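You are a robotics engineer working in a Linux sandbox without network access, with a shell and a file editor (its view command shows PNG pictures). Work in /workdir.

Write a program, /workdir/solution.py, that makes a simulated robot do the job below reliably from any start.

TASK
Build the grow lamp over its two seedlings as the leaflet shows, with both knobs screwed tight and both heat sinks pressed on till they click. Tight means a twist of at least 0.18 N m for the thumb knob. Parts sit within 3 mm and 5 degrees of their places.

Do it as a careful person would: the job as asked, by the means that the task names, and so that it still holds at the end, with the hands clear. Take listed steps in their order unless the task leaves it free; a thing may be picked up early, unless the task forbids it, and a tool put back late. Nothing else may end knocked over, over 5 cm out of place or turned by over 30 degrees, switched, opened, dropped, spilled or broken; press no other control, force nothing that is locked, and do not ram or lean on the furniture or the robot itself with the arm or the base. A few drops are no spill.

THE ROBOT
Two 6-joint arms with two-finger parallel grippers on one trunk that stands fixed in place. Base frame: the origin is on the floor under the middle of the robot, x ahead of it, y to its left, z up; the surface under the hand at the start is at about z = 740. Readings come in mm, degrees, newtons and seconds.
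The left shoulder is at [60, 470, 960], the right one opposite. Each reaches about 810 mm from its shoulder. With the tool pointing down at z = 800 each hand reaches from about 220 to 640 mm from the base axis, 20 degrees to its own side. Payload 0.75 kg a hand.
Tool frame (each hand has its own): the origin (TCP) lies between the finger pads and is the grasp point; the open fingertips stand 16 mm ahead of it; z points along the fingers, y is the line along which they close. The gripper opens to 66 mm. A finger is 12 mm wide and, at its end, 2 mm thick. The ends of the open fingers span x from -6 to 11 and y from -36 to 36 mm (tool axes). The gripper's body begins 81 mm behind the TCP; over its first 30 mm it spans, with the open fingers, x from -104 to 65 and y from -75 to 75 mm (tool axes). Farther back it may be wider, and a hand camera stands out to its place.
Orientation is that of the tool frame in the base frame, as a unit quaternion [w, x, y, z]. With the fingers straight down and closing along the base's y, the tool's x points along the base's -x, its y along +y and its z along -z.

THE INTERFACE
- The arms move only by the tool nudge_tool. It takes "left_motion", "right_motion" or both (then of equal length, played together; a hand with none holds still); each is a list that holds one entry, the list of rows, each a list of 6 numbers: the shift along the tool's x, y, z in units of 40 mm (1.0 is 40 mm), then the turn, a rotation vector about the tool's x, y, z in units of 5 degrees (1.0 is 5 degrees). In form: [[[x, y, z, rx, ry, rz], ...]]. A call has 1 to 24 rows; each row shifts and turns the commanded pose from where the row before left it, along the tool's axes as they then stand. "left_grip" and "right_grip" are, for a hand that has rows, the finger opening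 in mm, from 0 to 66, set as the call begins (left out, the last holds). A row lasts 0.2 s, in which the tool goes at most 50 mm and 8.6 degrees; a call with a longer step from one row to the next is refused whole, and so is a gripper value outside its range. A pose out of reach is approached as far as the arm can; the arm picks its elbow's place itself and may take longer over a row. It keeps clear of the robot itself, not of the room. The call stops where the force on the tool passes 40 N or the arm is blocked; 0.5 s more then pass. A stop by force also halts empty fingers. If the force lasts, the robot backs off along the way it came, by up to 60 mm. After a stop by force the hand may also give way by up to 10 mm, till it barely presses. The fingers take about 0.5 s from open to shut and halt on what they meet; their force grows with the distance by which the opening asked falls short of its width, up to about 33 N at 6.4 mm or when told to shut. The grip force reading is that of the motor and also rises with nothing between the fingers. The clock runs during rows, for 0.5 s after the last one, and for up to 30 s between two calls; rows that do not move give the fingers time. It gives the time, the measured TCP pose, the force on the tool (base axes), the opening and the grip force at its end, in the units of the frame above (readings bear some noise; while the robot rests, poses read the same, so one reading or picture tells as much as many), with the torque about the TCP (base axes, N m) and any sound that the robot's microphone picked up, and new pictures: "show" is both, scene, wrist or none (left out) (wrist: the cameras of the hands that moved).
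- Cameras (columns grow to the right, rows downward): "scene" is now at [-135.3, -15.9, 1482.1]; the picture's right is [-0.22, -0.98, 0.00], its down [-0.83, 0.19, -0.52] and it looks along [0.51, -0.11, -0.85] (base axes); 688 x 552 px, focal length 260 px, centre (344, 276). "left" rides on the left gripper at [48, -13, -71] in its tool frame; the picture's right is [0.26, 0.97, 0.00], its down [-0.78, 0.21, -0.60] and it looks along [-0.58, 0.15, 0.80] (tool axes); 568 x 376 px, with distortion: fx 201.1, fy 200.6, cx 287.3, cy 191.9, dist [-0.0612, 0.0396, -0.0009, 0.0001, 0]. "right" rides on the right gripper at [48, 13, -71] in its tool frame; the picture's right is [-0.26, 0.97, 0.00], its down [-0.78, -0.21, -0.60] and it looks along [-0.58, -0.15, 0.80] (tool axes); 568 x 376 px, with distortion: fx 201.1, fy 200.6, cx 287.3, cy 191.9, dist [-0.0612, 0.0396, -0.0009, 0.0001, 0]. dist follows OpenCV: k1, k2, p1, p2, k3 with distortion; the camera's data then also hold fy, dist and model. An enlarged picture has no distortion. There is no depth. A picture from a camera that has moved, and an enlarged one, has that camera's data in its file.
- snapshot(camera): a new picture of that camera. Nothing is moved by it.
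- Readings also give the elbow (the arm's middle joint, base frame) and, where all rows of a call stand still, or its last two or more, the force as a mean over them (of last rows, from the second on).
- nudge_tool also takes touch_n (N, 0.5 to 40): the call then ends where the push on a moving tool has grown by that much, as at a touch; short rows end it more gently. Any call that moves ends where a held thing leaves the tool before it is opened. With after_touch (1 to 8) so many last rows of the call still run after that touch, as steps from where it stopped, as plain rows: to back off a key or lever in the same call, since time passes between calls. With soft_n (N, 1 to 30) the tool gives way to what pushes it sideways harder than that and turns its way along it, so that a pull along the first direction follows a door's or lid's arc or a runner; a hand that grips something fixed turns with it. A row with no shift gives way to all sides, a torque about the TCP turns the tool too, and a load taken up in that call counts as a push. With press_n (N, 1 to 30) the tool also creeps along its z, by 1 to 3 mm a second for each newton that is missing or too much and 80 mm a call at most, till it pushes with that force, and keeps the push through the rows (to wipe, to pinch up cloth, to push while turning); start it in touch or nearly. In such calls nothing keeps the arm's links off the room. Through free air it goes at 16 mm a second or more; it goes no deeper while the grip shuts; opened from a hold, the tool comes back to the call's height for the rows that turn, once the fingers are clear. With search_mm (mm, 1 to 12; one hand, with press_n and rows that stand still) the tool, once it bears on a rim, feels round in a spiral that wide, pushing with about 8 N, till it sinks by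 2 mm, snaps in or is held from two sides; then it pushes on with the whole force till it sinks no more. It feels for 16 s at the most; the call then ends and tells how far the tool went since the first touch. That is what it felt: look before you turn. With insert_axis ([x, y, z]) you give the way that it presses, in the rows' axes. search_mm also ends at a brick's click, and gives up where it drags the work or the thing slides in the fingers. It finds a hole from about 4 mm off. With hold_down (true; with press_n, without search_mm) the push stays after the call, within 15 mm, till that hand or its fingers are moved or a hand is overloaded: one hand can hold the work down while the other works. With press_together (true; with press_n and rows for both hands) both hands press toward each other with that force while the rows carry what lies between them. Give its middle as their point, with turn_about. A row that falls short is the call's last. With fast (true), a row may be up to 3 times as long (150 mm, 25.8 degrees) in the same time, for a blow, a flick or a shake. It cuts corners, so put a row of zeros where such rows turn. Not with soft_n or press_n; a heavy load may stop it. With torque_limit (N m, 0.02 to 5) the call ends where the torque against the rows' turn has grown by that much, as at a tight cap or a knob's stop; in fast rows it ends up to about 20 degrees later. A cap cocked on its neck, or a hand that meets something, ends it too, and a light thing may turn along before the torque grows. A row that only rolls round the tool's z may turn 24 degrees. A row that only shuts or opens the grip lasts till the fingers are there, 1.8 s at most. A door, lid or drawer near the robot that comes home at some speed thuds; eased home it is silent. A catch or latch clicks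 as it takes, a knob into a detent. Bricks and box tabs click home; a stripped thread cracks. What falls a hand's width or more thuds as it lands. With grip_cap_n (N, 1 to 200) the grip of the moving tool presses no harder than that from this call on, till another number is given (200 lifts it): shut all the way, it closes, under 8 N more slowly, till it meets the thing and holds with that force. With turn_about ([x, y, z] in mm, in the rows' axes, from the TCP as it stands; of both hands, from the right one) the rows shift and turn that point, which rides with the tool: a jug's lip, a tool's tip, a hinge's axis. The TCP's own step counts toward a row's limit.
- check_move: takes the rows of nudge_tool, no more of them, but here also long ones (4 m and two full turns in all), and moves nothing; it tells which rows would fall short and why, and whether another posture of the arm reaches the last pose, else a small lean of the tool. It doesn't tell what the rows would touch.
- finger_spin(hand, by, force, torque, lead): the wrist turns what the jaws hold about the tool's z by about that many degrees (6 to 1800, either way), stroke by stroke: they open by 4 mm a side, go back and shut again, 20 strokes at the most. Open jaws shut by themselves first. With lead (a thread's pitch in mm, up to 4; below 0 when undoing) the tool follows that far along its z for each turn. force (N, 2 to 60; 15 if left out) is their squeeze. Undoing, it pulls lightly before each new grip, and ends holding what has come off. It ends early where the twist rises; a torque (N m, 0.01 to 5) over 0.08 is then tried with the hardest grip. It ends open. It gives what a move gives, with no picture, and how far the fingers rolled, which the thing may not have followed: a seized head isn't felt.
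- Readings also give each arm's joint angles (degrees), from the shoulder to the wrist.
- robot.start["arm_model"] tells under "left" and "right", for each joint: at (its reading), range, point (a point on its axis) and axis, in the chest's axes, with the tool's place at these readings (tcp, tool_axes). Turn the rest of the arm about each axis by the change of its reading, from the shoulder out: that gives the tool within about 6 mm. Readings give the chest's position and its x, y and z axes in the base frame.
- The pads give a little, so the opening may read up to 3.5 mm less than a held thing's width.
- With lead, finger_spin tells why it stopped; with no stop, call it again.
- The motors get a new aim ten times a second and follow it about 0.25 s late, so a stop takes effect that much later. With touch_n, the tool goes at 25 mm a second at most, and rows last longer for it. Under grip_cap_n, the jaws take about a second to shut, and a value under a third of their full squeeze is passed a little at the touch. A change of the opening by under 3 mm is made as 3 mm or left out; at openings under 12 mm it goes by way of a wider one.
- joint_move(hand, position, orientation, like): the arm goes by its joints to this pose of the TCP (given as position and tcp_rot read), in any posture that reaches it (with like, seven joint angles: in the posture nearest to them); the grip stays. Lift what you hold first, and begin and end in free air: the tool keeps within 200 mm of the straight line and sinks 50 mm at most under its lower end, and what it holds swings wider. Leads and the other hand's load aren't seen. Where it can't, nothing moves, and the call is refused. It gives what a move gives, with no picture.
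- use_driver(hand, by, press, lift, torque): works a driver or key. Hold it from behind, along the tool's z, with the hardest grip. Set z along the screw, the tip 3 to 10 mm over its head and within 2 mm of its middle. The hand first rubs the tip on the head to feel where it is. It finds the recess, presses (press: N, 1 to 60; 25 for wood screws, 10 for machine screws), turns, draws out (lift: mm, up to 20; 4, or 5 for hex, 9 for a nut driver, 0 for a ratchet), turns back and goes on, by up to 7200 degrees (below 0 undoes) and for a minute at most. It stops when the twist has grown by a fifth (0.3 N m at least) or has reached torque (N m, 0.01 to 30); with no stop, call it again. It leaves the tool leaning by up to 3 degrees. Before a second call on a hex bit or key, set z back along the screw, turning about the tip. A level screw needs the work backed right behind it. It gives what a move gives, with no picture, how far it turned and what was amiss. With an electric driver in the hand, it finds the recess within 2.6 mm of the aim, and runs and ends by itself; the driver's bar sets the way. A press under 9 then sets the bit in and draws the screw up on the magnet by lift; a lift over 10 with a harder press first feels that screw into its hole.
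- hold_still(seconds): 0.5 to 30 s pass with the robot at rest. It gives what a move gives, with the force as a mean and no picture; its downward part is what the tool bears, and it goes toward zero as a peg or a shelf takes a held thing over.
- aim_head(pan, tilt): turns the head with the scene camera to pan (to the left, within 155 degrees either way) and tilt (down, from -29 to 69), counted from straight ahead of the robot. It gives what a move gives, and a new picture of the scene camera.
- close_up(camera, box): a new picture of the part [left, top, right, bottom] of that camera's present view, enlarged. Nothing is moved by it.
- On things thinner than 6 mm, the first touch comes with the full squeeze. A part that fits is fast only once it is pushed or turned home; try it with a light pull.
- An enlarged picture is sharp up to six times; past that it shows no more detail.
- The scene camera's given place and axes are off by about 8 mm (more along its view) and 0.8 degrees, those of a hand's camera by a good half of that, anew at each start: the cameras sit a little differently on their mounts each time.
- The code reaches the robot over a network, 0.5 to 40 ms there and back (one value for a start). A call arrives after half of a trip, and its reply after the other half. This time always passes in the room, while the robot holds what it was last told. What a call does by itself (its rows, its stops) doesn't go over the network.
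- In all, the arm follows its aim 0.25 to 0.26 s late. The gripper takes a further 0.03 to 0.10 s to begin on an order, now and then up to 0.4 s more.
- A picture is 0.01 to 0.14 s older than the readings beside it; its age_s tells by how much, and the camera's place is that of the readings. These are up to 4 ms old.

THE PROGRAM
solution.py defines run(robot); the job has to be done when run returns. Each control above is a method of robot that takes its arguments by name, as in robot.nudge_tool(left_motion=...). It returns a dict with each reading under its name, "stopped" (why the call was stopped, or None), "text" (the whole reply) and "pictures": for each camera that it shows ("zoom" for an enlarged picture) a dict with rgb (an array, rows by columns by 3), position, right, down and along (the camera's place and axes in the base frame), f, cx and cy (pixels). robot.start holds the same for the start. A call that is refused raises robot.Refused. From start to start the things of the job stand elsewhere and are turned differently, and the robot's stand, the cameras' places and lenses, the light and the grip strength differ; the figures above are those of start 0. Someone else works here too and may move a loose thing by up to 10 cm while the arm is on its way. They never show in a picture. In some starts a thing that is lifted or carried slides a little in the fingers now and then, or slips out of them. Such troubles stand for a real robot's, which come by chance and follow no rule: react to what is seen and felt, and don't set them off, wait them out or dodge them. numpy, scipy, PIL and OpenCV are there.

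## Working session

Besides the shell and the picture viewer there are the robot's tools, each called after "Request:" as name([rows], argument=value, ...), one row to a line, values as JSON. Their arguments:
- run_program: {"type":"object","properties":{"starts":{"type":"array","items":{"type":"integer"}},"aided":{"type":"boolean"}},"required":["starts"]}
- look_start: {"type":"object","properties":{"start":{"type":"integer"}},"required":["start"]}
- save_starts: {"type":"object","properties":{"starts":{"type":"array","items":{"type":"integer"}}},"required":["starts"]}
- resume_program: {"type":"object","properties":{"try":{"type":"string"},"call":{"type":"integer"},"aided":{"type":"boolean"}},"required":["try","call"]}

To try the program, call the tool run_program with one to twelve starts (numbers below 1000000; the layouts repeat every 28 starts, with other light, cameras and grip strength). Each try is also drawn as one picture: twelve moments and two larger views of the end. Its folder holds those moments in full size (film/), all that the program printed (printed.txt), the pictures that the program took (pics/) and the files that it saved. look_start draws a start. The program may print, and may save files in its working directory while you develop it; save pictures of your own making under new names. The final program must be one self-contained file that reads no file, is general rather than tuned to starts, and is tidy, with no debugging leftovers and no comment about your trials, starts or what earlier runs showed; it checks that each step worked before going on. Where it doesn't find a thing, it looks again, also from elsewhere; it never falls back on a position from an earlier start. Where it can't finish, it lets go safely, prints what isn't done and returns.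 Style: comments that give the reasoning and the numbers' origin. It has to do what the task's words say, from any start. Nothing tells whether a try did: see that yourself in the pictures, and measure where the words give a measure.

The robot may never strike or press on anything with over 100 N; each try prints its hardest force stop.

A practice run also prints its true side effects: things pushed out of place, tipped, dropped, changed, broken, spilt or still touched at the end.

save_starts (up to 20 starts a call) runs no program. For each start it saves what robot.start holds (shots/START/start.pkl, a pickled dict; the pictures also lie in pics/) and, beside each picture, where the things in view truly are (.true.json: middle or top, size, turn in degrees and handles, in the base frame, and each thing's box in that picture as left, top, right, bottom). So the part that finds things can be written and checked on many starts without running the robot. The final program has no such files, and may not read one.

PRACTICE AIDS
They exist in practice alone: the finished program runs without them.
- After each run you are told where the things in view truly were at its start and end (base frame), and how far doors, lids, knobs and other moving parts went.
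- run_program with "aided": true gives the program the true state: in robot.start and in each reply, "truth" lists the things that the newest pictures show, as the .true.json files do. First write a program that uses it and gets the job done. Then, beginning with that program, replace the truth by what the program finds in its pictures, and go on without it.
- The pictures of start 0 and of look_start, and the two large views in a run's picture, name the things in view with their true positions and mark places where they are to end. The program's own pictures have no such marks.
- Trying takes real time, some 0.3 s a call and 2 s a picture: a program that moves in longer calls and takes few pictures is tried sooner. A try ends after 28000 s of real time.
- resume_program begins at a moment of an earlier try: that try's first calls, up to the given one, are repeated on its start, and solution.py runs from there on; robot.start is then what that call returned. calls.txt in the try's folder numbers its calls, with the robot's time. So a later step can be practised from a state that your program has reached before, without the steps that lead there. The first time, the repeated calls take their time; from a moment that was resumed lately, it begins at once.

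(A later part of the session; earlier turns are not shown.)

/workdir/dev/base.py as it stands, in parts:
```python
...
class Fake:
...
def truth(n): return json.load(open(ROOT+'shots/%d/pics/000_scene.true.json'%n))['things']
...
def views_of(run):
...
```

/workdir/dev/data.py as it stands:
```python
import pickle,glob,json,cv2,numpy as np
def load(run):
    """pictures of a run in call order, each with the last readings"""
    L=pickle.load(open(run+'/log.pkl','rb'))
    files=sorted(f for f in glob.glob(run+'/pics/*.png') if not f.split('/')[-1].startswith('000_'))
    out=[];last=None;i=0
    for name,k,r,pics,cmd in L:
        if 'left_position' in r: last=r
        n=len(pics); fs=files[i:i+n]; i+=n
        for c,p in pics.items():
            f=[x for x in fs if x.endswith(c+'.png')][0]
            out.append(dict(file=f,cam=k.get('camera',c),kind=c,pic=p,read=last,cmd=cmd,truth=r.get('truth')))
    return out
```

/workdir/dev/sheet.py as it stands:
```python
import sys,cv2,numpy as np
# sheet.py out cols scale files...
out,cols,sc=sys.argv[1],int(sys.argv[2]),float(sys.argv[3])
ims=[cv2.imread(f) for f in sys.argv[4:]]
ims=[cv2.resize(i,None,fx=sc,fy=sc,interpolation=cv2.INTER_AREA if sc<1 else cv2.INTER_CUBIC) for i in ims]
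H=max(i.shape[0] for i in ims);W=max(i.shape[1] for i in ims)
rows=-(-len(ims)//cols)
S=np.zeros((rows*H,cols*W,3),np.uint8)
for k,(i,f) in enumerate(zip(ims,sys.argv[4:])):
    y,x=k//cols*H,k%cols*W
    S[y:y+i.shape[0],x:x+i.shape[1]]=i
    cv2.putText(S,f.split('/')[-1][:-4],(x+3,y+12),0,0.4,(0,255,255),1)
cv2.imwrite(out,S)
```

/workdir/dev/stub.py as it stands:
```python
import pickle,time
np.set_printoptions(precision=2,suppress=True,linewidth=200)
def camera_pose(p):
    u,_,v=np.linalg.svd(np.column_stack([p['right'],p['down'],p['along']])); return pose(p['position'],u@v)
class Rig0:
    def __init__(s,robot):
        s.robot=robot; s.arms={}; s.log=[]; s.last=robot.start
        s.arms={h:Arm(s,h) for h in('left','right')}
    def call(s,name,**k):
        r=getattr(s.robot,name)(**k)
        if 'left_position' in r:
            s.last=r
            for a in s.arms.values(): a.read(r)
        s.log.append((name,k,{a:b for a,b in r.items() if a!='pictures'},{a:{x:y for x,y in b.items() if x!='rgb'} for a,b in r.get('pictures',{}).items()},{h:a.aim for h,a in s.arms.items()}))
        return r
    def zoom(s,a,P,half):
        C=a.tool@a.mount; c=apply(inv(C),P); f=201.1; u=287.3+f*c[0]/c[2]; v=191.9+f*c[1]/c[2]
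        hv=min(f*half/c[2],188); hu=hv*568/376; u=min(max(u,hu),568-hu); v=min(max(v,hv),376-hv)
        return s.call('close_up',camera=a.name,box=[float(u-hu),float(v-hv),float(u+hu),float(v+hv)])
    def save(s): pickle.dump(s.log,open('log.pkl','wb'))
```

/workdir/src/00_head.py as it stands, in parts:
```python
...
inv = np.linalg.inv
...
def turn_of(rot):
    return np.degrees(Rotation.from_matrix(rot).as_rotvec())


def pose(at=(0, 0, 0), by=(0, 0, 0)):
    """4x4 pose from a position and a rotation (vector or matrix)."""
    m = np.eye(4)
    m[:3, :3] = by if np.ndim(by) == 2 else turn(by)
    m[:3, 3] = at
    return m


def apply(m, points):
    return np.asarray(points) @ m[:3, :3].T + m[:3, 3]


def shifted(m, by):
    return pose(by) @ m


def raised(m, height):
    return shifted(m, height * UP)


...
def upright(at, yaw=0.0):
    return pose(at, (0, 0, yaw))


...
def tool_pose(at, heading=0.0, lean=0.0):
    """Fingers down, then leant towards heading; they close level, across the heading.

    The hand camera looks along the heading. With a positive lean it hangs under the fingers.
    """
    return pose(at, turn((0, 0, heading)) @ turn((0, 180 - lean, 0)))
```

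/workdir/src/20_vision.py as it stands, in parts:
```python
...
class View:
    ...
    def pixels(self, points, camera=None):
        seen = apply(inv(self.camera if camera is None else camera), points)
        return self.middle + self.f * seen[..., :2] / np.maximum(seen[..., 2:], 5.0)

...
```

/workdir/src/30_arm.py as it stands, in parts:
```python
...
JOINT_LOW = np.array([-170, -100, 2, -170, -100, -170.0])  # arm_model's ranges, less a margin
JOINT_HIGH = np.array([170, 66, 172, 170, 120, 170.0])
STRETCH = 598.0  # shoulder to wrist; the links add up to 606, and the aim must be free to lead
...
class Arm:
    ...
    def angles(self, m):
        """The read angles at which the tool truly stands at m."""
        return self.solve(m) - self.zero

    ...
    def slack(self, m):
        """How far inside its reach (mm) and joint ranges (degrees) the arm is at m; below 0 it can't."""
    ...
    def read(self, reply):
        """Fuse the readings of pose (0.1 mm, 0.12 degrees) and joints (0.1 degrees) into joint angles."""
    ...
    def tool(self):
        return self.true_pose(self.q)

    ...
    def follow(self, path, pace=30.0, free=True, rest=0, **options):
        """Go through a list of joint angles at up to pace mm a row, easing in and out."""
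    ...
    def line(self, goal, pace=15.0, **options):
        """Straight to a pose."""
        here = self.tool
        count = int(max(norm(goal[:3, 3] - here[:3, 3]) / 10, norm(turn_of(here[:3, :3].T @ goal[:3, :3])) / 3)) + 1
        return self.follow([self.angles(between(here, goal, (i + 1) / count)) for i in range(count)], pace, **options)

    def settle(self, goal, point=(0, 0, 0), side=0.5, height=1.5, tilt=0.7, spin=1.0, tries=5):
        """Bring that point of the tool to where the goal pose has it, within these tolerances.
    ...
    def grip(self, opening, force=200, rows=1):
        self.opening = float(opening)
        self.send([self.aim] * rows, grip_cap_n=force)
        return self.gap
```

View /workdir/pics/a.png

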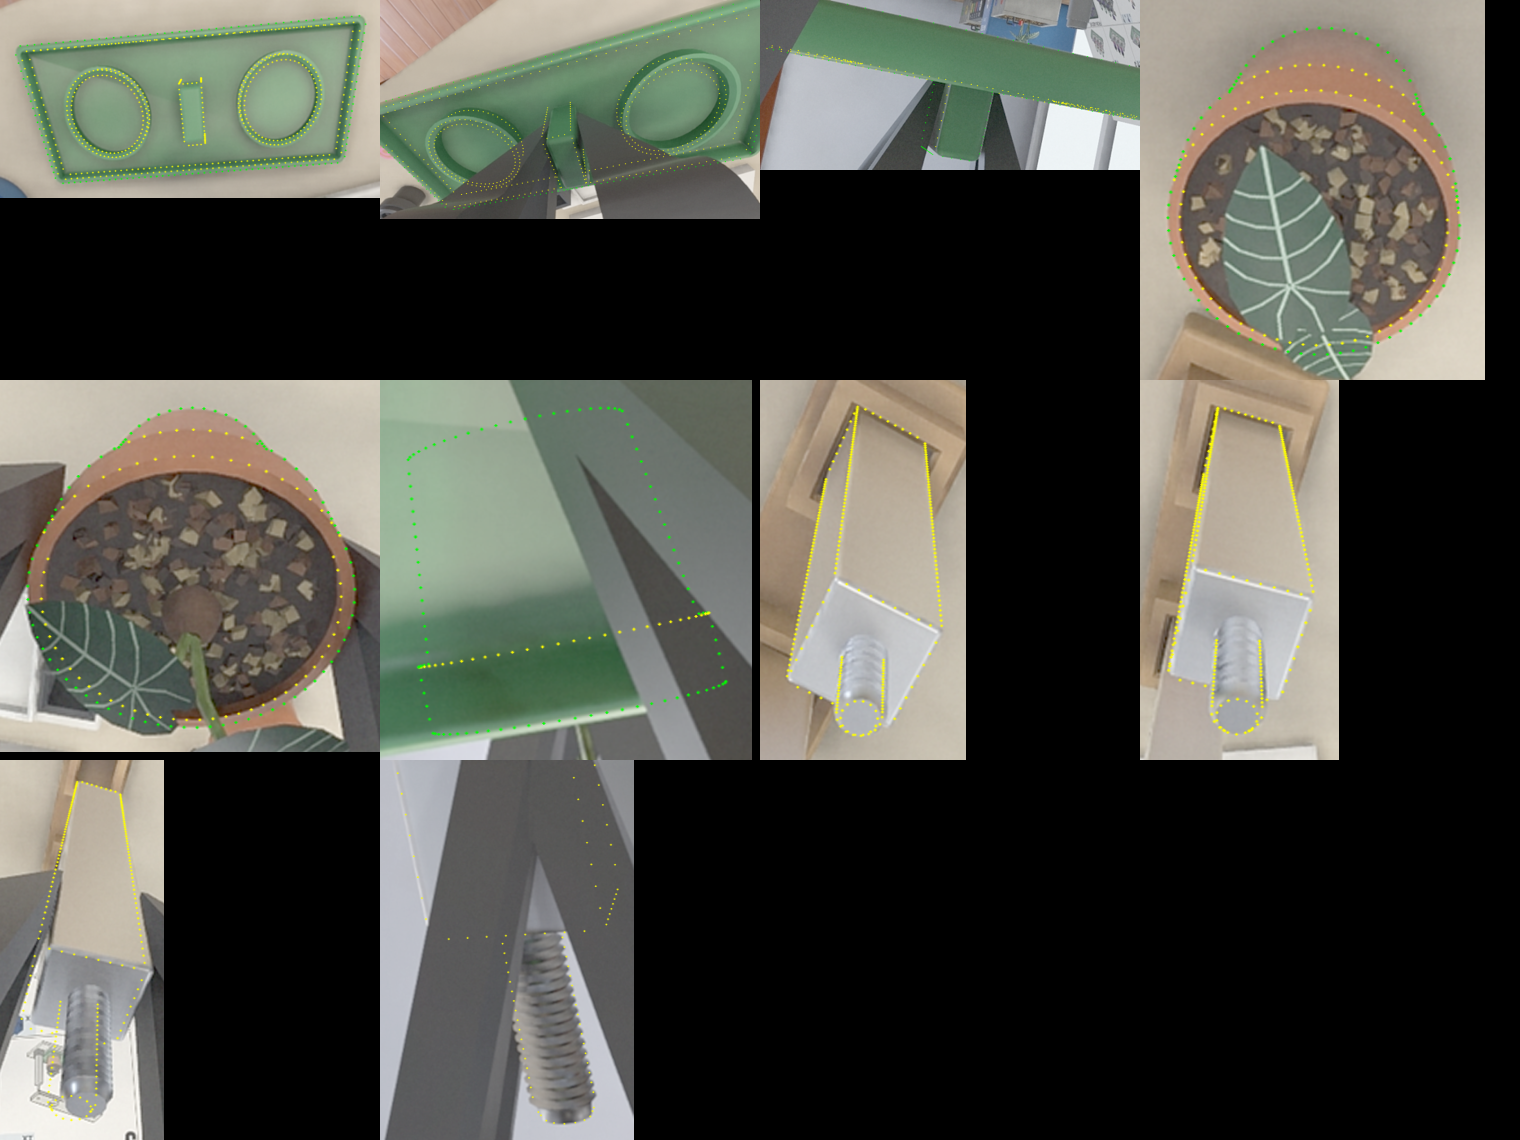

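View /workdir/pics/b.png

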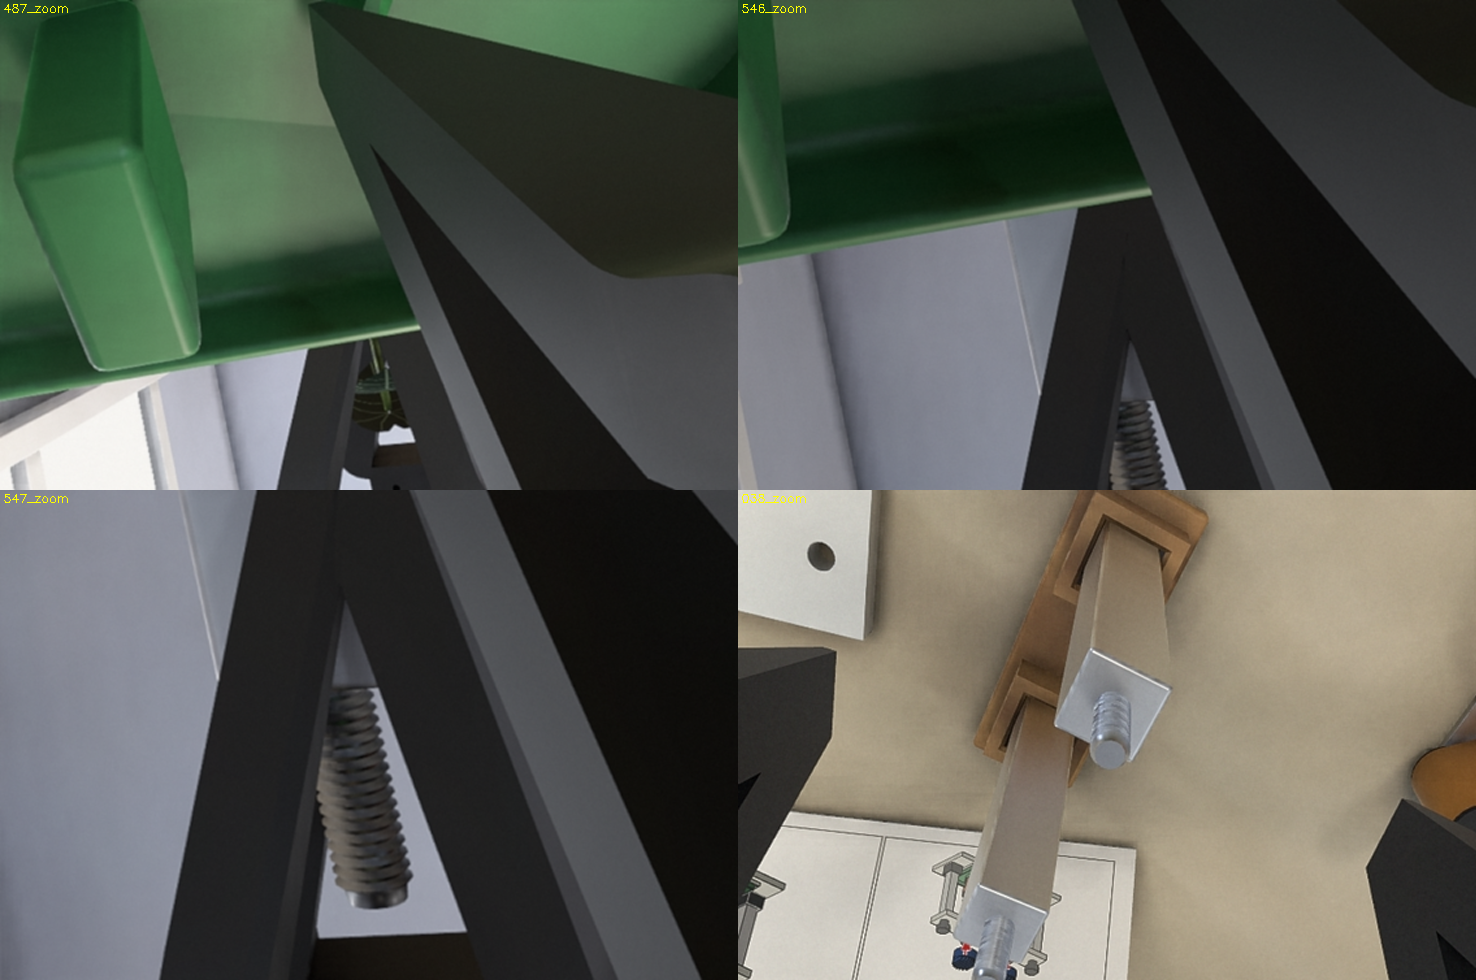

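```bash
cd /workdir/dev && cat > d3.py <<'EOF'
exec(open('base.py').read())
V5,V8=views_of('005_start0'),views_of('008_start0')
SECT=[(16,-6,6,0,2.5),(-25,-17,17,0,19),(-50,-24,24,0,29),(-81,-32,32,0,32)]
def fing(v,h,im,k):
    for s in(-1,1):
        P=np.array([[(x,s*(v.gaps[h]/2+y),z) for x,y in((x0,y0),(x1,y0),(x1,y1),(x0,y1))] for z,x0,x1,y0,y1 in SECT])
        W=apply(v.tools[h],P); U=((v.pixels(W)+.5)*k).astype(int); ok=apply(inv(v.camera),W)[...,2]>5
        for i in range(len(P)):
            for j in range(4):
                if ok[i,j] and ok[i,j-1]: cv2.line(im,tuple(U[i,j]),tuple(U[i,j-1]),(0,255,255))
                if i and ok[i,j]: cv2.line(im,tuple(U[i,j]),tuple(U[i-1,j]),(0,255,0))
    return im
out=[]
for i,h in((392,'right'),(231,'right'),(530,'left'),(62,'right'),(412,'right'),(250,'right')):
    v=V8[i]; im=cv2.resize((255*(v.rgb[...,::-1]/255.)**.5).astype(np.uint8),None,fx=1.3,fy=1.3); out.append(fing(v,h,im,1.3)[:488,:738]); print(v.gaps)
cv2.imwrite('../pics/a.png',np.vstack([np.hstack(out[i:i+2]) for i in(0,2,4)]))
EOF
python3 d3.py
```

```text
{'left': 66.0, 'right': 49.9}
{'left': 66.0, 'right': 24.2}
{'left': 19.0, 'right': 47.6}
{'left': 66.0, 'right': 0.0}
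{'left': 66.0, 'right': 10.9}
{'left': 66.0, 'right': 24.4}
```

View /workdir/pics/a.png

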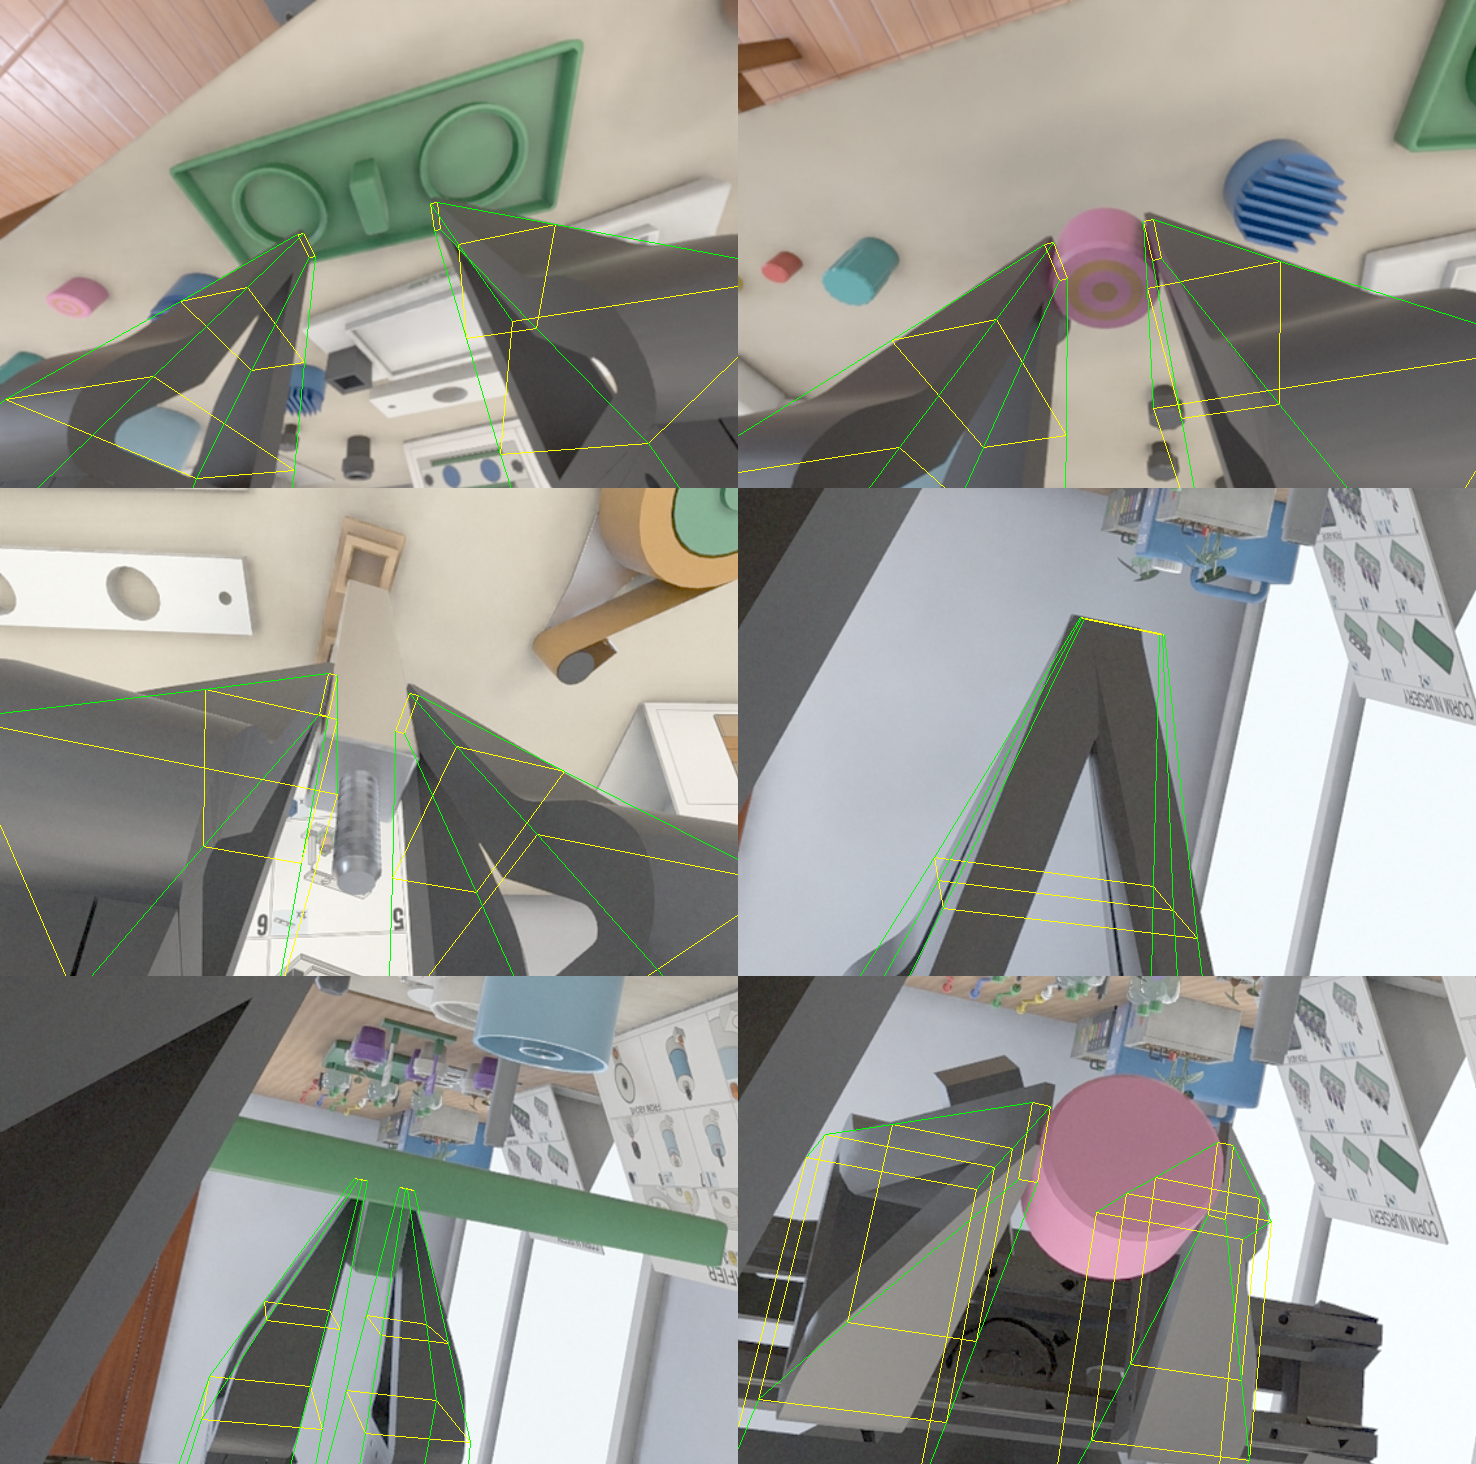

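```bash
cd /workdir/dev && cat > d4.py <<'EOF'
exec(open('base.py').read())
g=Rig0(Fake(0)); A=g.arms
def best(f,leans):
    o=''
    for h in('right','left'):
        ok=[l for l in leans if f(A[h],l)]
        o+=' %s%-3s'%(h[0],min(ok) if ok else '-')
    return o
def hd(a,p): return np.degrees(np.arctan2(p[1]-a.shoulder[1],p[0]-a.shoulder[0]))
W=1400; im=np.full((4*330,W,3),255,np.uint8)
for n in range(28):
    T=truth(n); by={}
    for t in T: by.setdefault(t['name'],[]).append(t)
    b=by['lamp base'][0]; B=upright((*b['centre'][:2],740),b['yaw']); r=by['lamp bar'][0]; R=upright((*r['centre'][:2],740),r['yaw'])
    L=range(0,65,5)
    def bar(off):
        return best(lambda a,l:a.slack(tool_pose(apply(R,(a.sign*off,0,17)),r['yaw']+(180 if a.sign>0 else 0),l))>5,L)
    top=best(lambda a,l:a.slack(tool_pose(apply(B,(0,0,195)),b['yaw']+(180 if a.sign>0 else 0),l))>5,L)
    sock=[best(lambda a,l:a.slack(tool_pose(apply(B,(s*118,0,200)),hd(a,apply(B,(s*118,0,0))),l))>5,L) for s in(1,-1)]
    print('%2d'%n,b['centre'][:2],r['centre'][:2],r['yaw'],'| bar0',bar(0),'bar30',bar(30),'bar110',bar(110),'| top',top,'| R',sock[0],'L',sock[1])
    ox,oy=n%7*200+100,n//7*330+300
    for t in T:
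        M=upright(t['centre'],t['yaw']); s=np.array(t['size'])/2; P=apply(M,[(s[0]*i,s[1]*j,0) for i,j in((1,1),(1,-1),(-1,-1),(-1,1))])
EOF
python3 d4.py
```

```text
 0 [445.0, -40.0] [556.0, -50.0] -91.0 | bar0  r-   l-   bar30  r-   l-   bar110  r5   l-   | top  r5   l30  | R  r0   l55  L  r30  l0  
 1 [452.0, 69.0] [560.0, 70.0] -93.0 | bar0  r-   l-   bar30  r-   l-   bar110  r-   l10  | top  r40  l0   | R  r5   l25  L  r-   l0  
 2 [439.0, -19.0] [574.0, -6.0] -88.0 | bar0  r-   l-   bar30  r-   l-   bar110  r-   l-   | top  r10  l20  | R  r0   l45  L  r35  l0  
 3 [437.0, 107.0] [571.0, 133.0] -91.0 | bar0  r-   l30  bar30  r-   l15  bar110  r-   l0   | top  r40  l0   | R  r10  l15  L  r-   l0  
 4 [444.0, 117.0] [555.0, 110.0] -90.0 | bar0  r-   l25  bar30  r-   l15  bar110  r-   l0   | top  r55  l0   | R  r15  l15  L  r-   l0  
 5 [435.0, -81.0] [571.0, -92.0] -86.0 | bar0  r-   l-   bar30  r-   l-   bar110  r10  l-   | top  r0   l40  | R  r0   l-   L  r20  l5  
 6 [447.0, 113.0] [586.0, 81.0] -99.0 | bar0  r-   l-   bar30  r-   l-   bar110  r-   l-   | top  r45  l0   | R  r10  l15  L  r-   l0  
 7 [437.0, -20.0] [596.0, -31.0] -95.0 | bar0  r-   l-   bar30  r-   l-   bar110  r35  l-   | top  r10  l20  | R  r0   l45  L  r35  l0  
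 8 [451.0, 15.0] [598.0, -34.0] -94.0 | bar0  r-   l-   bar30  r-   l-   bar110  r-   l-   | top  r25  l15  | R  r0   l40  L  r45  l0  
 9 [495.0, 110.0] [628.0, 130.0] -87.0 | bar0  r-   l-   bar30  r-   l-   bar110  r-   l-   | top  r-   l0   | R  r20  l25  L  r-   l0  
10 [448.0, -32.0] [556.0, -56.0] -92.0 | bar0  r-   l-   bar30  r35  l-   bar110  r5   l-   | top  r10  l30  | R  r0   l50  L  r35  l0  
11 [444.0, -23.0] [555.0, 10.0] -90.0 | bar0  r-   l-   bar30  r-   l-   bar110  r30  l20  | top  r10  l20  | R  r0   l50  L  r35  l0  
12 [496.0, 66.0] [619.0, 64.0] -87.0 | bar0  r-   l-   bar30  r-   l-   bar110  r-   l-   | top  r55  l15  | R  r15  l35  L  r-   l0  
13 [435.0, -77.0] [570.0, -87.0] -83.0 | bar0  r-   l-   bar30  r-   l-   bar110  r20  l-   | top  r0   l35  | R  r0   l-   L  r20  l5  
14 [500.0, 124.0] [620.0, 98.0] -102.0 | bar0  r-   l-   bar30  r-   l-   bar110  r-   l-   | top  r-   l0   | R  r25  l25  L  r-   l0  
15 [446.0, 12.0] [573.0, 16.0] -82.0 | bar0  r-   l-   bar30  r-   l-   bar110  r-   l15  | top  r20  l15  | R  r0   l35  L  r45  l0  
16 [434.0, 56.0] [562.0, 79.0] -89.0 | bar0  r-   l-   bar30  r-   l30  bar110  r-   l0   | top  r30  l0   | R  r0   l25  L  r55  l0  
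17 [455.0, 27.0] [555.0, 10.0] -90.0 | bar0  r-   l-   bar30  r-   l-   bar110  r30  l20  | top  r30  l15  | R  r0   l35  L  r50  l0  
18 [456.0, 19.0] [571.0, 71.0] -88.0 | bar0  r-   l-   bar30  r-   l-   bar110  r-   l5   | top  r25  l15  | R  r0   l35  L  r50  l0  
19 [453.0, -25.0] [574.0, -27.0] -92.0 | bar0  r-   l-   bar30  r-   l-   bar110  r25  l-   | top  r15  l25  | R  r0   l50  L  r35  l0  
20 [495.0, 10.0] [616.0, 70.0] -92.0 | bar0  r-   l-   bar30  r-   l-   bar110  r-   l-   | top  r35  l30  | R  r5   l50  L  r55  l0  
21 [431.0, -16.0] [543.0, 3.0] -87.0 | bar0  r-   l-   bar30  r-   l-   bar110  r25  l10  | top  r10  l20  | R  r0   l40  L  r35  l0  
22 [445.0, 92.0] [604.0, 91.0] -90.0 | bar0  r-   l-   bar30  r-   l-   bar110  r-   l-   | top  r40  l0   | R  r10  l20  L  r-   l0  
23 [445.0, 41.0] [603.0, 47.0] -91.0 | bar0  r-   l-   bar30  r-   l-   bar110  r-   l-   | top  r30  l5   | R  r0   l35  L  r50  l0  
24 [418.0, 112.0] [536.0, 90.0] -83.0 | bar0  r-   l20  bar30  r-   l10  bar110  r-   l0   | top  r40  l0   | R  r10  l10  L  r-   l0  
25 [438.0, -152.0] [545.0, -69.0] -92.0 | bar0  r35  l-   bar30  r20  l-   bar110  r0   l-   | top  r0   l60  | R  r0   l-   L  r5   l20 
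26 [435.0, 108.0] [541.0, 76.0] -89.0 | bar0  r-   l30  bar30  r-   l15  bar110  r-   l0   | top  r45  l0   | R  r10  l15  L  r-   l0  
27 [555.0, -54.0] [682.0, -117.0] -80.0 | bar0  r-   l-   bar30  r-   l-   bar110  r-   l-   | top  r40  l-   | R  r5   l-   L  r50  l25 
```

```bash
cd /workdir/dev && python3 -c "
import pickle
s=pickle.load(open('../shots/0/start.pkl','rb'))
print(s['arm_model']['right']); print(s.keys())
"; cat ../lay.py; cat e1.py; grep -n "reach" ../runs/004_start0/printed.txt | head -20
```

```text
{'at': [49.92, 5.39, 0.0, 79.51, -0.07, 95.65, 49.84], 'range': [[-175.0, 175.0], [-104.0, 70.0], [0.0, 0.0], [2.0, 178.0], [-175.0, 175.0], [-105.0, 126.0], [-175.0, 175.0]], 'point': [[60.0, -470.0, -48.0], [60.0, -470.0, 0.0], [60.0, -470.0, 0.0], [116.3, -403.1, 293.1], [244.6, -250.7, 310.9], [308.7, -174.4, 319.8], [308.1, -175.3, 215.0]], 'axis': [[0.0, 0.0, 1.0], [-0.7652, 0.6438, 0.0], [0.0, 0.0, 0.0], [-0.7652, 0.6438, 0.0], [0.6413, 0.7621, 0.0889], [-0.7651, 0.6439, -0.0013], [-0.0052, -0.0082, -1.0]], 'slides': [False, False, False, False, False, False, False], 'tcp': [307.7, -176.1, 120.0], 'tool_axes': [[-1.0, -0.0005, 0.0044], [-0.0006, 1.0, -0.0082], [-0.0044, -0.0082, -1.0]]}
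dict_keys(['stopped', 'text', 'time', 'left_position', 'left_tcp_rot', 'left_force', 'left_torque', 'left_finger_gap', 'left_finger_force', 'left_joint angles', 'left_elbow', 'right_position', 'right_tcp_rot', 'right_force', 'right_torque', 'right_finger_gap', 'right_finger_force', 'right_joint angles', 'right_elbow', 'chest position', 'chest axes', 'head pan, tilt', 'pictures', 'arm_model'])
import json,pickle,sys
import numpy as np
from collections import defaultdict
for s in range(40):
    d=json.load(open(f'shots/{s}/pics/000_scene.true.json'))['things']
    st=pickle.load(open(f'shots/{s}/start.pkl','rb'))
    g=defaultdict(list)
    for t in d: g[t['name']].append((int(t['centre'][0]),int(t['centre'][1]),int(t['yaw'])))
    print(s,'z0',d[0]['foot_top_z'][0],'cam',st['pictures']['scene']['position'],st['head pan, tilt'],st['chest position'],st['left_position'],st['right_position'])
    print('    ',' '.join(f"{k.split()[-1]}{v}" for k,v in sorted(g.items())).replace(', ',','))
def run(robot):
    b=Bot(robot)
    print(robot.start['truth'])
    for i in range(3):
        b.go('right',b.cmd['right'][0]); b.show('right','zero')
    b.go('left',[300,330,1060],down()); b.show('left')
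    # leaflet
    r=b.go('right',[560,-60,1000],down(0,35),show='wrist'); b.show('right')
    pic=r['pictures']['right']
    b.call('close_up',camera='right',box=[130,0,430,200])
    def look(h,P,half,hh=110,yaw=0,dx=0,pitch=0):
        r=b.go(h,[P[0]+dx,P[1],P[2]+hh],down(yaw,pitch),show='wrist',pad=2); b.show(h)
        b.zoom_at(h,P,half,r['pictures'][h])
    b.go('right',[500,-250,950],down())
    look('right',[558,-252,753],35)
    look('right',[663,-270,762],45,dx=-50)
    look('right',[475,-232,755],45)
    look('right',[366,-366,762],45,dx=30)
    look('right',[293,-300,749],35,dx=-20)
    look('right',[315,-71,750],110,hh=160,dx=20)
    look('right',[445,-158,770],45,dx=20)
    look('right',[445,-40,760],110,hh=180,dx=20)
    look('right',[556,-50,754],110,hh=180,dx=20)
    b.go('right',[350,-330,1000],down())
    look('left',[309,104,790],60,hh=130,dx=0)
    look('left',[457,178,790],60,hh=130,dx=-60)
    b.go('left',[400,178,1000],down())
    look('left',[537,171,900],50,hh=90,dx=-20)
    b.save()
```

```bash
cd /workdir/dev && sed -i 's/JOINT_HIGH = np.array(\[170, 66,/JOINT_HIGH = np.array([170, 68,/' ../src/30_arm.py && sed -i 's/>5,L)/>0,L)/g' d4.py && python3 d4.py
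```

```text
 0 [445.0, -40.0] [556.0, -50.0] -91.0 | bar0  r35  l-   bar30  r20  l-   bar110  r0   l35  | top  r5   l25  | R  r0   l50  L  r30  l0  
 1 [452.0, 69.0] [560.0, 70.0] -93.0 | bar0  r-   l30  bar30  r-   l20  bar110  r35  l0   | top  r35  l0   | R  r5   l25  L  r60  l0  
 2 [439.0, -19.0] [574.0, -6.0] -88.0 | bar0  r-   l-   bar30  r-   l-   bar110  r25  l20  | top  r10  l20  | R  r0   l45  L  r35  l0  
 3 [437.0, 107.0] [571.0, 133.0] -91.0 | bar0  r-   l15  bar30  r-   l5   bar110  r-   l0   | top  r40  l0   | R  r5   l10  L  r-   l0  
 4 [444.0, 117.0] [555.0, 110.0] -90.0 | bar0  r-   l10  bar30  r-   l5   bar110  r-   l0   | top  r50  l0   | R  r15  l15  L  r-   l0  
 5 [435.0, -81.0] [571.0, -92.0] -86.0 | bar0  r35  l-   bar30  r20  l-   bar110  r0   l-   | top  r0   l35  | R  r0   l60  L  r20  l5  
 6 [447.0, 113.0] [586.0, 81.0] -99.0 | bar0  r-   l-   bar30  r-   l-   bar110  r45  l30  | top  r45  l0   | R  r10  l10  L  r-   l0  
 7 [437.0, -20.0] [596.0, -31.0] -95.0 | bar0  r-   l-   bar30  r-   l-   bar110  r15  l-   | top  r10  l20  | R  r0   l45  L  r35  l0  
 8 [451.0, 15.0] [598.0, -34.0] -94.0 | bar0  r-   l-   bar30  r-   l-   bar110  r20  l-   | top  r20  l15  | R  r0   l35  L  r45  l0  
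 9 [495.0, 110.0] [628.0, 130.0] -87.0 | bar0  r-   l-   bar30  r-   l-   bar110  r-   l10  | top  r-   l0   | R  r20  l25  L  r-   l0  
10 [448.0, -32.0] [556.0, -56.0] -92.0 | bar0  r30  l-   bar30  r20  l-   bar110  r0   l40  | top  r5   l25  | R  r0   l45  L  r35  l0  
11 [444.0, -23.0] [555.0, 10.0] -90.0 | bar0  r-   l-   bar30  r-   l40  bar110  r15  l10  | top  r10  l20  | R  r0   l45  L  r35  l0  
12 [496.0, 66.0] [619.0, 64.0] -87.0 | bar0  r-   l-   bar30  r-   l-   bar110  r-   l25  | top  r50  l10  | R  r15  l35  L  r-   l0  
13 [435.0, -77.0] [570.0, -87.0] -83.0 | bar0  r-   l-   bar30  r25  l-   bar110  r0   l40  | top  r0   l35  | R  r0   l60  L  r20  l0  
14 [500.0, 124.0] [620.0, 98.0] -102.0 | bar0  r-   l-   bar30  r-   l-   bar110  r-   l-   | top  r-   l0   | R  r25  l20  L  r-   l0  
15 [446.0, 12.0] [573.0, 16.0] -82.0 | bar0  r-   l-   bar30  r-   l35  bar110  r-   l5   | top  r20  l15  | R  r0   l35  L  r45  l0  
16 [434.0, 56.0] [562.0, 79.0] -89.0 | bar0  r-   l25  bar30  r-   l15  bar110  r-   l0   | top  r30  l0   | R  r0   l25  L  r55  l0  
17 [455.0, 27.0] [555.0, 10.0] -90.0 | bar0  r-   l-   bar30  r-   l40  bar110  r15  l10  | top  r25  l10  | R  r0   l35  L  r50  l0  
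18 [456.0, 19.0] [571.0, 71.0] -88.0 | bar0  r-   l35  bar30  r-   l20  bar110  r-   l0   | top  r20  l15  | R  r0   l35  L  r50  l0  
19 [453.0, -25.0] [574.0, -27.0] -92.0 | bar0  r-   l-   bar30  r45  l-   bar110  r10  l-   | top  r10  l25  | R  r0   l50  L  r35  l0  
20 [495.0, 10.0] [616.0, 70.0] -92.0 | bar0  r-   l-   bar30  r-   l-   bar110  r-   l-   | top  r30  l25  | R  r0   l45  L  r50  l0  
21 [431.0, -16.0] [543.0, 3.0] -87.0 | bar0  r-   l50  bar30  r-   l30  bar110  r10  l5   | top  r10  l15  | R  r0   l40  L  r35  l0  
22 [445.0, 92.0] [604.0, 91.0] -90.0 | bar0  r-   l-   bar30  r-   l-   bar110  r-   l10  | top  r40  l0   | R  r5   l20  L  r-   l0  
23 [445.0, 41.0] [603.0, 47.0] -91.0 | bar0  r-   l-   bar30  r-   l-   bar110  r-   l30  | top  r30  l5   | R  r0   l30  L  r50  l0  
24 [418.0, 112.0] [536.0, 90.0] -83.0 | bar0  r-   l10  bar30  r-   l0   bar110  r-   l0   | top  r40  l0   | R  r5   l10  L  r-   l0  
25 [438.0, -152.0] [545.0, -69.0] -92.0 | bar0  r20  l-   bar30  r10  l-   bar110  r0   l35  | top  r0   l60  | R  r0   l-   L  r5   l20 
26 [435.0, 108.0] [541.0, 76.0] -89.0 | bar0  r-   l15  bar30  r-   l5   bar110  r35  l0   | top  r45  l0   | R  r10  l15  L  r-   l0  
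27 [555.0, -54.0] [682.0, -117.0] -80.0 | bar0  r-   l-   bar30  r-   l-   bar110  r-   l-   | top  r35  l-   | R  r5   l-   L  r50  l20 
```

```bash
cd /workdir && cat > dev/e6.py <<'EOF'
def run(robot):
  g=Rig0(robot); L,R=g.arms['left'],g.arms['right']; out=open('out.txt','w')
  try:
    R.zero=np.array([-0.62,0.08,-0.17,1.75,0.34,-0.05]); L.zero=np.array([-0.15,0.39,-0.33,0.51,-0.34,-2.33])
    R.mount=pose((3.85,2.17,1.84),(.1,.58,.01))@R.nominal_mount; L.mount=pose((-3.12,1.02,-3.02),(-.12,.02,.07))@L.nominal_mount
    def P(*a): print(*a,file=out)
    def go(a,m,tag=''):
        a.follow([a.angles(m)]); P(tag,a.tool[:3,3]-m[:3,3])
    def down(a,m,tag='',**k):
        a.line(m); e0=a.tool[:3,3]-m[:3,3]; n=len(g.log); ok=a.settle(m,**k); P(tag,e0,'->',a.tool[:3,3]-m[:3,3],turn_of(a.tool[:3,:3]@m[:3,:3].T),len(g.log)-n,ok,g.last[a.name+'_force'])
    def where(name):
        r=g.call('snapshot',camera='scene'); return [t for t in r['truth'] if t['name']==name]
    go(L,tool_pose((300,300,1000)))
    m=tool_pose((315,-70.5,767),-12); R.opening=26
    go(R,raised(m,80)); down(R,raised(m,30)); down(R,m); P(R.grip(0,200,5))
    R.line(raised(m,60)); g.zoom(R,R.tool[:3,3],200)
    n=tool_pose((445,-40,767+14.5),0); go(R,raised(n,45)); down(R,raised(n,15),'over'); g.zoom(R,R.tool[:3,3],200)
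    R.line(n); P('in',R.tool[:3,3],g.last['right_force']); g.zoom(R,R.tool[:3,3],200); P(where('pot saucer'))
    for k in range(1,4):
        R.line(shifted(n,(-25*k,0,0)),8); P('drag',R.tool[:3,3],g.last['right_force'],g.last['right_torque'])
    R.grip(24,200,3); R.line(raised(R.tool,100)); P(where('lamp base'),where('pot saucer'))
    go(R,tool_pose((400,-280,950)))
    k=where('thumb knob'); P(k); k=min(k,key=lambda t:t['centre'][0]); m=tool_pose((*k['centre'][:2],765),k['yaw']%45-22.5); R.opening=50
    go(R,raised(m,90)); g.zoom(R,m[:3,3],40); down(R,shifted(m,(-40,0,45))); g.zoom(R,m[:3,3]-[0,0,10],30)
    k=where('thumb knob'); P(k)
    down(R,raised(m,30)); down(R,m); P('knob',R.grip(0,200,5)); R.line(raised(m,100)); g.zoom(R,R.tool[:3,3]+[0,0,-10],30)
    go(L,tool_pose((300,105,960),-75,50))
    hi=tool_pose((300,-40,985),0,0); go(R,hi); g.zoom(L,hi[:3,3]+[0,0,-10],25)
    go(R,tool_pose(hi[:3,3],90,0)); g.zoom(L,hi[:3,3]+[0,0,-10],25)
    go(R,tool_pose(hi[:3,3],90,65)); g.zoom(L,R.tool[:3,3]+15*R.tool[:3,2],25)
    go(R,tool_pose(hi[:3,3],90,80)); g.zoom(L,R.tool[:3,3]+15*R.tool[:3,2],25); go(R,hi)
    go(R,raised(m,100)); down(R,raised(m,.5)); R.grip(50,200,3); R.line(raised(m,120))
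  finally:
    g.save(); out.close()
EOF
cat src/00_head.py src/30_arm.py dev/stub.py dev/e6.py > solution.py
```

```text
(no output)
```

Request:
run_program(starts=[0], aided=true)

```text
start 0: the program ran to its end; ended at 98 s after 67 calls; force stops 0; side effects: none; picture: runs/010_start0/film.png
truly, at the start (base frame, mm): lamp base middle [445.0, -40.0, 759.0], turned -90.0 degrees; pot saucer middle [315.0, -71.0, 757.0], turned -102.0 degrees; lamp bar middle [556.0, -50.0, 747.0], turned -91.0 degrees; square post middle [537.0, 171.0, 832.0], turned -104.0 degrees; seedling pot middle [309.0, 104.0, 780.0], turned 62.0 degrees; lamp shade middle [663.0, -270.0, 762.0], turned -71.0 degrees; light module middle [365.0, 189.0, 749.0], turned 5.0 degrees; square post middle [601.0, 154.0, 832.0], turned -104.0 degrees; seedling pot middle [457.0, 178.0, 780.0], turned -167.0 degrees; lamp shade middle [366.0, -366.0, 762.0], turned 135.0 degrees; light module middle [293.0, -300.0, 749.0], turned 141.0 degrees; thumb knob middle [497.0, -312.0, 753.0], turned 81.0 degrees; heat sink middle [475.0, -232.0, 755.0], turned -110.0 degrees; thumb knob middle [558.0, -252.0, 753.0], turned 113.0 degrees; heat sink middle [340.0, -228.0, 755.0], turned 150.0 degrees; post holder middle [569.0, 163.0, 754.0], turned -104.0 degrees
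truly, at the end (base frame, mm): lamp base middle [423.0, -46.0, 759.0], turned -91.0 degrees; pot saucer middle [355.0, -41.0, 769.0], turned -91.0 degrees; lamp bar middle [556.0, -50.0, 747.0], turned -91.0 degrees; square post middle [537.0, 171.0, 832.0], turned -104.0 degrees; seedling pot middle [309.0, 104.0, 780.0], turned 62.0 degrees; lamp shade middle [663.0, -270.0, 762.0], turned -71.0 degrees; light module middle [365.0, 189.0, 749.0], turned 5.0 degrees; square post middle [601.0, 154.0, 832.0], turned -104.0 degrees; seedling pot middle [457.0, 178.0, 780.0], turned -167.0 degrees; lamp shade middle [366.0, -366.0, 762.0], turned 135.0 degrees; light module middle [293.0, -300.0, 749.0], turned 141.0 degrees; thumb knob middle [494.0, -313.0, 753.0], turned 89.0 degrees; heat sink middle [475.0, -232.0, 755.0], turned -110.0 degrees; thumb knob middle [558.0, -252.0, 753.0], turned 113.0 degrees; heat sink middle [340.0, -228.0, 755.0], turned 150.0 degrees; humidifier tank middle [485.0, -482.0, 790.0], turned 90.0 degrees
```

```bash
cd /workdir && cat runs/010_start0/out.txt | cut -c1-420; python3 dev/sheet.py pics/a.png 3 0.8 runs/010_start0/pics/*zoom.png
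```

```text
 [0.   0.88 0.49]
 [ 0.63 -2.18 -1.48]
 [0.32 2.19 1.77] -> [ 0.01  0.24 -0.28] [ 0.09  0.18 -0.21] 4 0.4842221752310229 [-1.5, -3.5, 0.3]
 [ 0.3   0.09 -0.02] -> [ 0.3   0.09 -0.02] [-0.03  0.06  0.08] 0 0.6357691487195162 [1.3, 1.5, 3.0]
10.9
 [-1.82  2.57 -0.78]
over [ 2.51 -1.82 -0.48] -> [-0.37  0.3  -0.58] [-0.36 -0.15 -0.05] 3 0.9449992308693662 [-9.8, -11.9, -1.2]
in [446.08 -38.94 782.78] [2.2, 2.7, 2.3]
[{'name': 'pot saucer', 'centre': [446.0, -40.0, 773.0], 'size': [190.0, 76.0, 34.0], 'yaw': -90.0, 'tilt': 0, 'foot_top_z': [755.0, 791.0], 'handles': [[446.0, -40.0, 780.0]]}]
drag [432.64 -44.67 786.77] [18.8, 16.5, -3.1] [-0.21, 0.07, -0.03]
drag [390.94 -36.78 787.39] [11.9, 12.5, 1.7] [-0.27, 0.13, -0.01]
drag [371.49 -38.69 786.94] [11.4, 11.4, 4.2] [-0.34, 0.05, -0.01]
[{'name': 'lamp base', 'centre': [423.0, -46.0, 759.0], 'size': [272.0, 100.0, 38.0], 'yaw': -91.0, 'tilt': 0, 'foot_top_z': [740.0, 778.0]}] [{'name': 'pot saucer', 'centre': [355.0, -41.0, 769.0], 'size': [190.0, 76.0, 34.0], 'yaw': -91.0, 'tilt': 20, 'foot_top_z': [740.0, 798.0], 'handles': [[353.0, -41.0, 776.0]]}]
 [-2.43  3.48 -2.92]
[{'name': 'thumb knob', 'centre': [497.0, -312.0, 753.0], 'size': [29.0, 29.0, 26.0], 'yaw': 81.0, 'tilt': 0, 'foot_top_z': [740.0, 766.0]}, {'name': 'thumb knob', 'centre': [558.0, -252.0, 753.0], 'size': [29.0, 29.0, 26.0], 'yaw': 113.0, 'tilt': 0, 'foot_top_z': [740.0, 766.0]}]
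 [-2.05  3.14  1.32]
 [ 0.11 -0.41 -0.78] -> [ 0.11 -0.41 -0.78] [ 0.14 -0.09 -0.02] 0 0.8573736221989567 [9.1, 3.3, -3.8]
[{'name': 'thumb knob', 'centre': [497.0, -312.0, 753.0], 'size': [29.0, 29.0, 26.0], 'yaw': 81.0, 'tilt': 0, 'foot_top_z': [740.0, 766.0]}, {'name': 'thumb knob', 'centre': [558.0, -252.0, 753.0], 'size': [29.0, 29.0, 26.0], 'yaw': 113.0, 'tilt': 0, 'foot_top_z': [740.0, 766.0]}]
 [0.5  0.08 1.09] -> [-0.42 -0.27 -0.2 ] [-0.25  0.56 -0.04] 4 0.999215888521407 [5.3, 1.6, -4.0]
 [0.01 0.66 0.48] -> [0.08 0.04 0.16] [-0.17  0.11  0.14] 4 0.23695102962706713 [0.1, -0.2, 1.1]
knob 27.6
 [-1.34 -1.27  3.07]
 [ 2.57 -1.61  2.44]
 [0.67 0.27 0.06]
 [ 0.58 -0.73 -0.12]
 [-0.03 -0.34  4.37]
 [-0.52 -1.07 -3.88]
 [-0.73  3.5  -2.24]
 [-1.8   2.6   0.84] -> [-1.09 -0.07 -0.12] [ 0.05 -0.01  0.05] 5 2.17707743106192 [-5.1, -1.4, 0.7]
```

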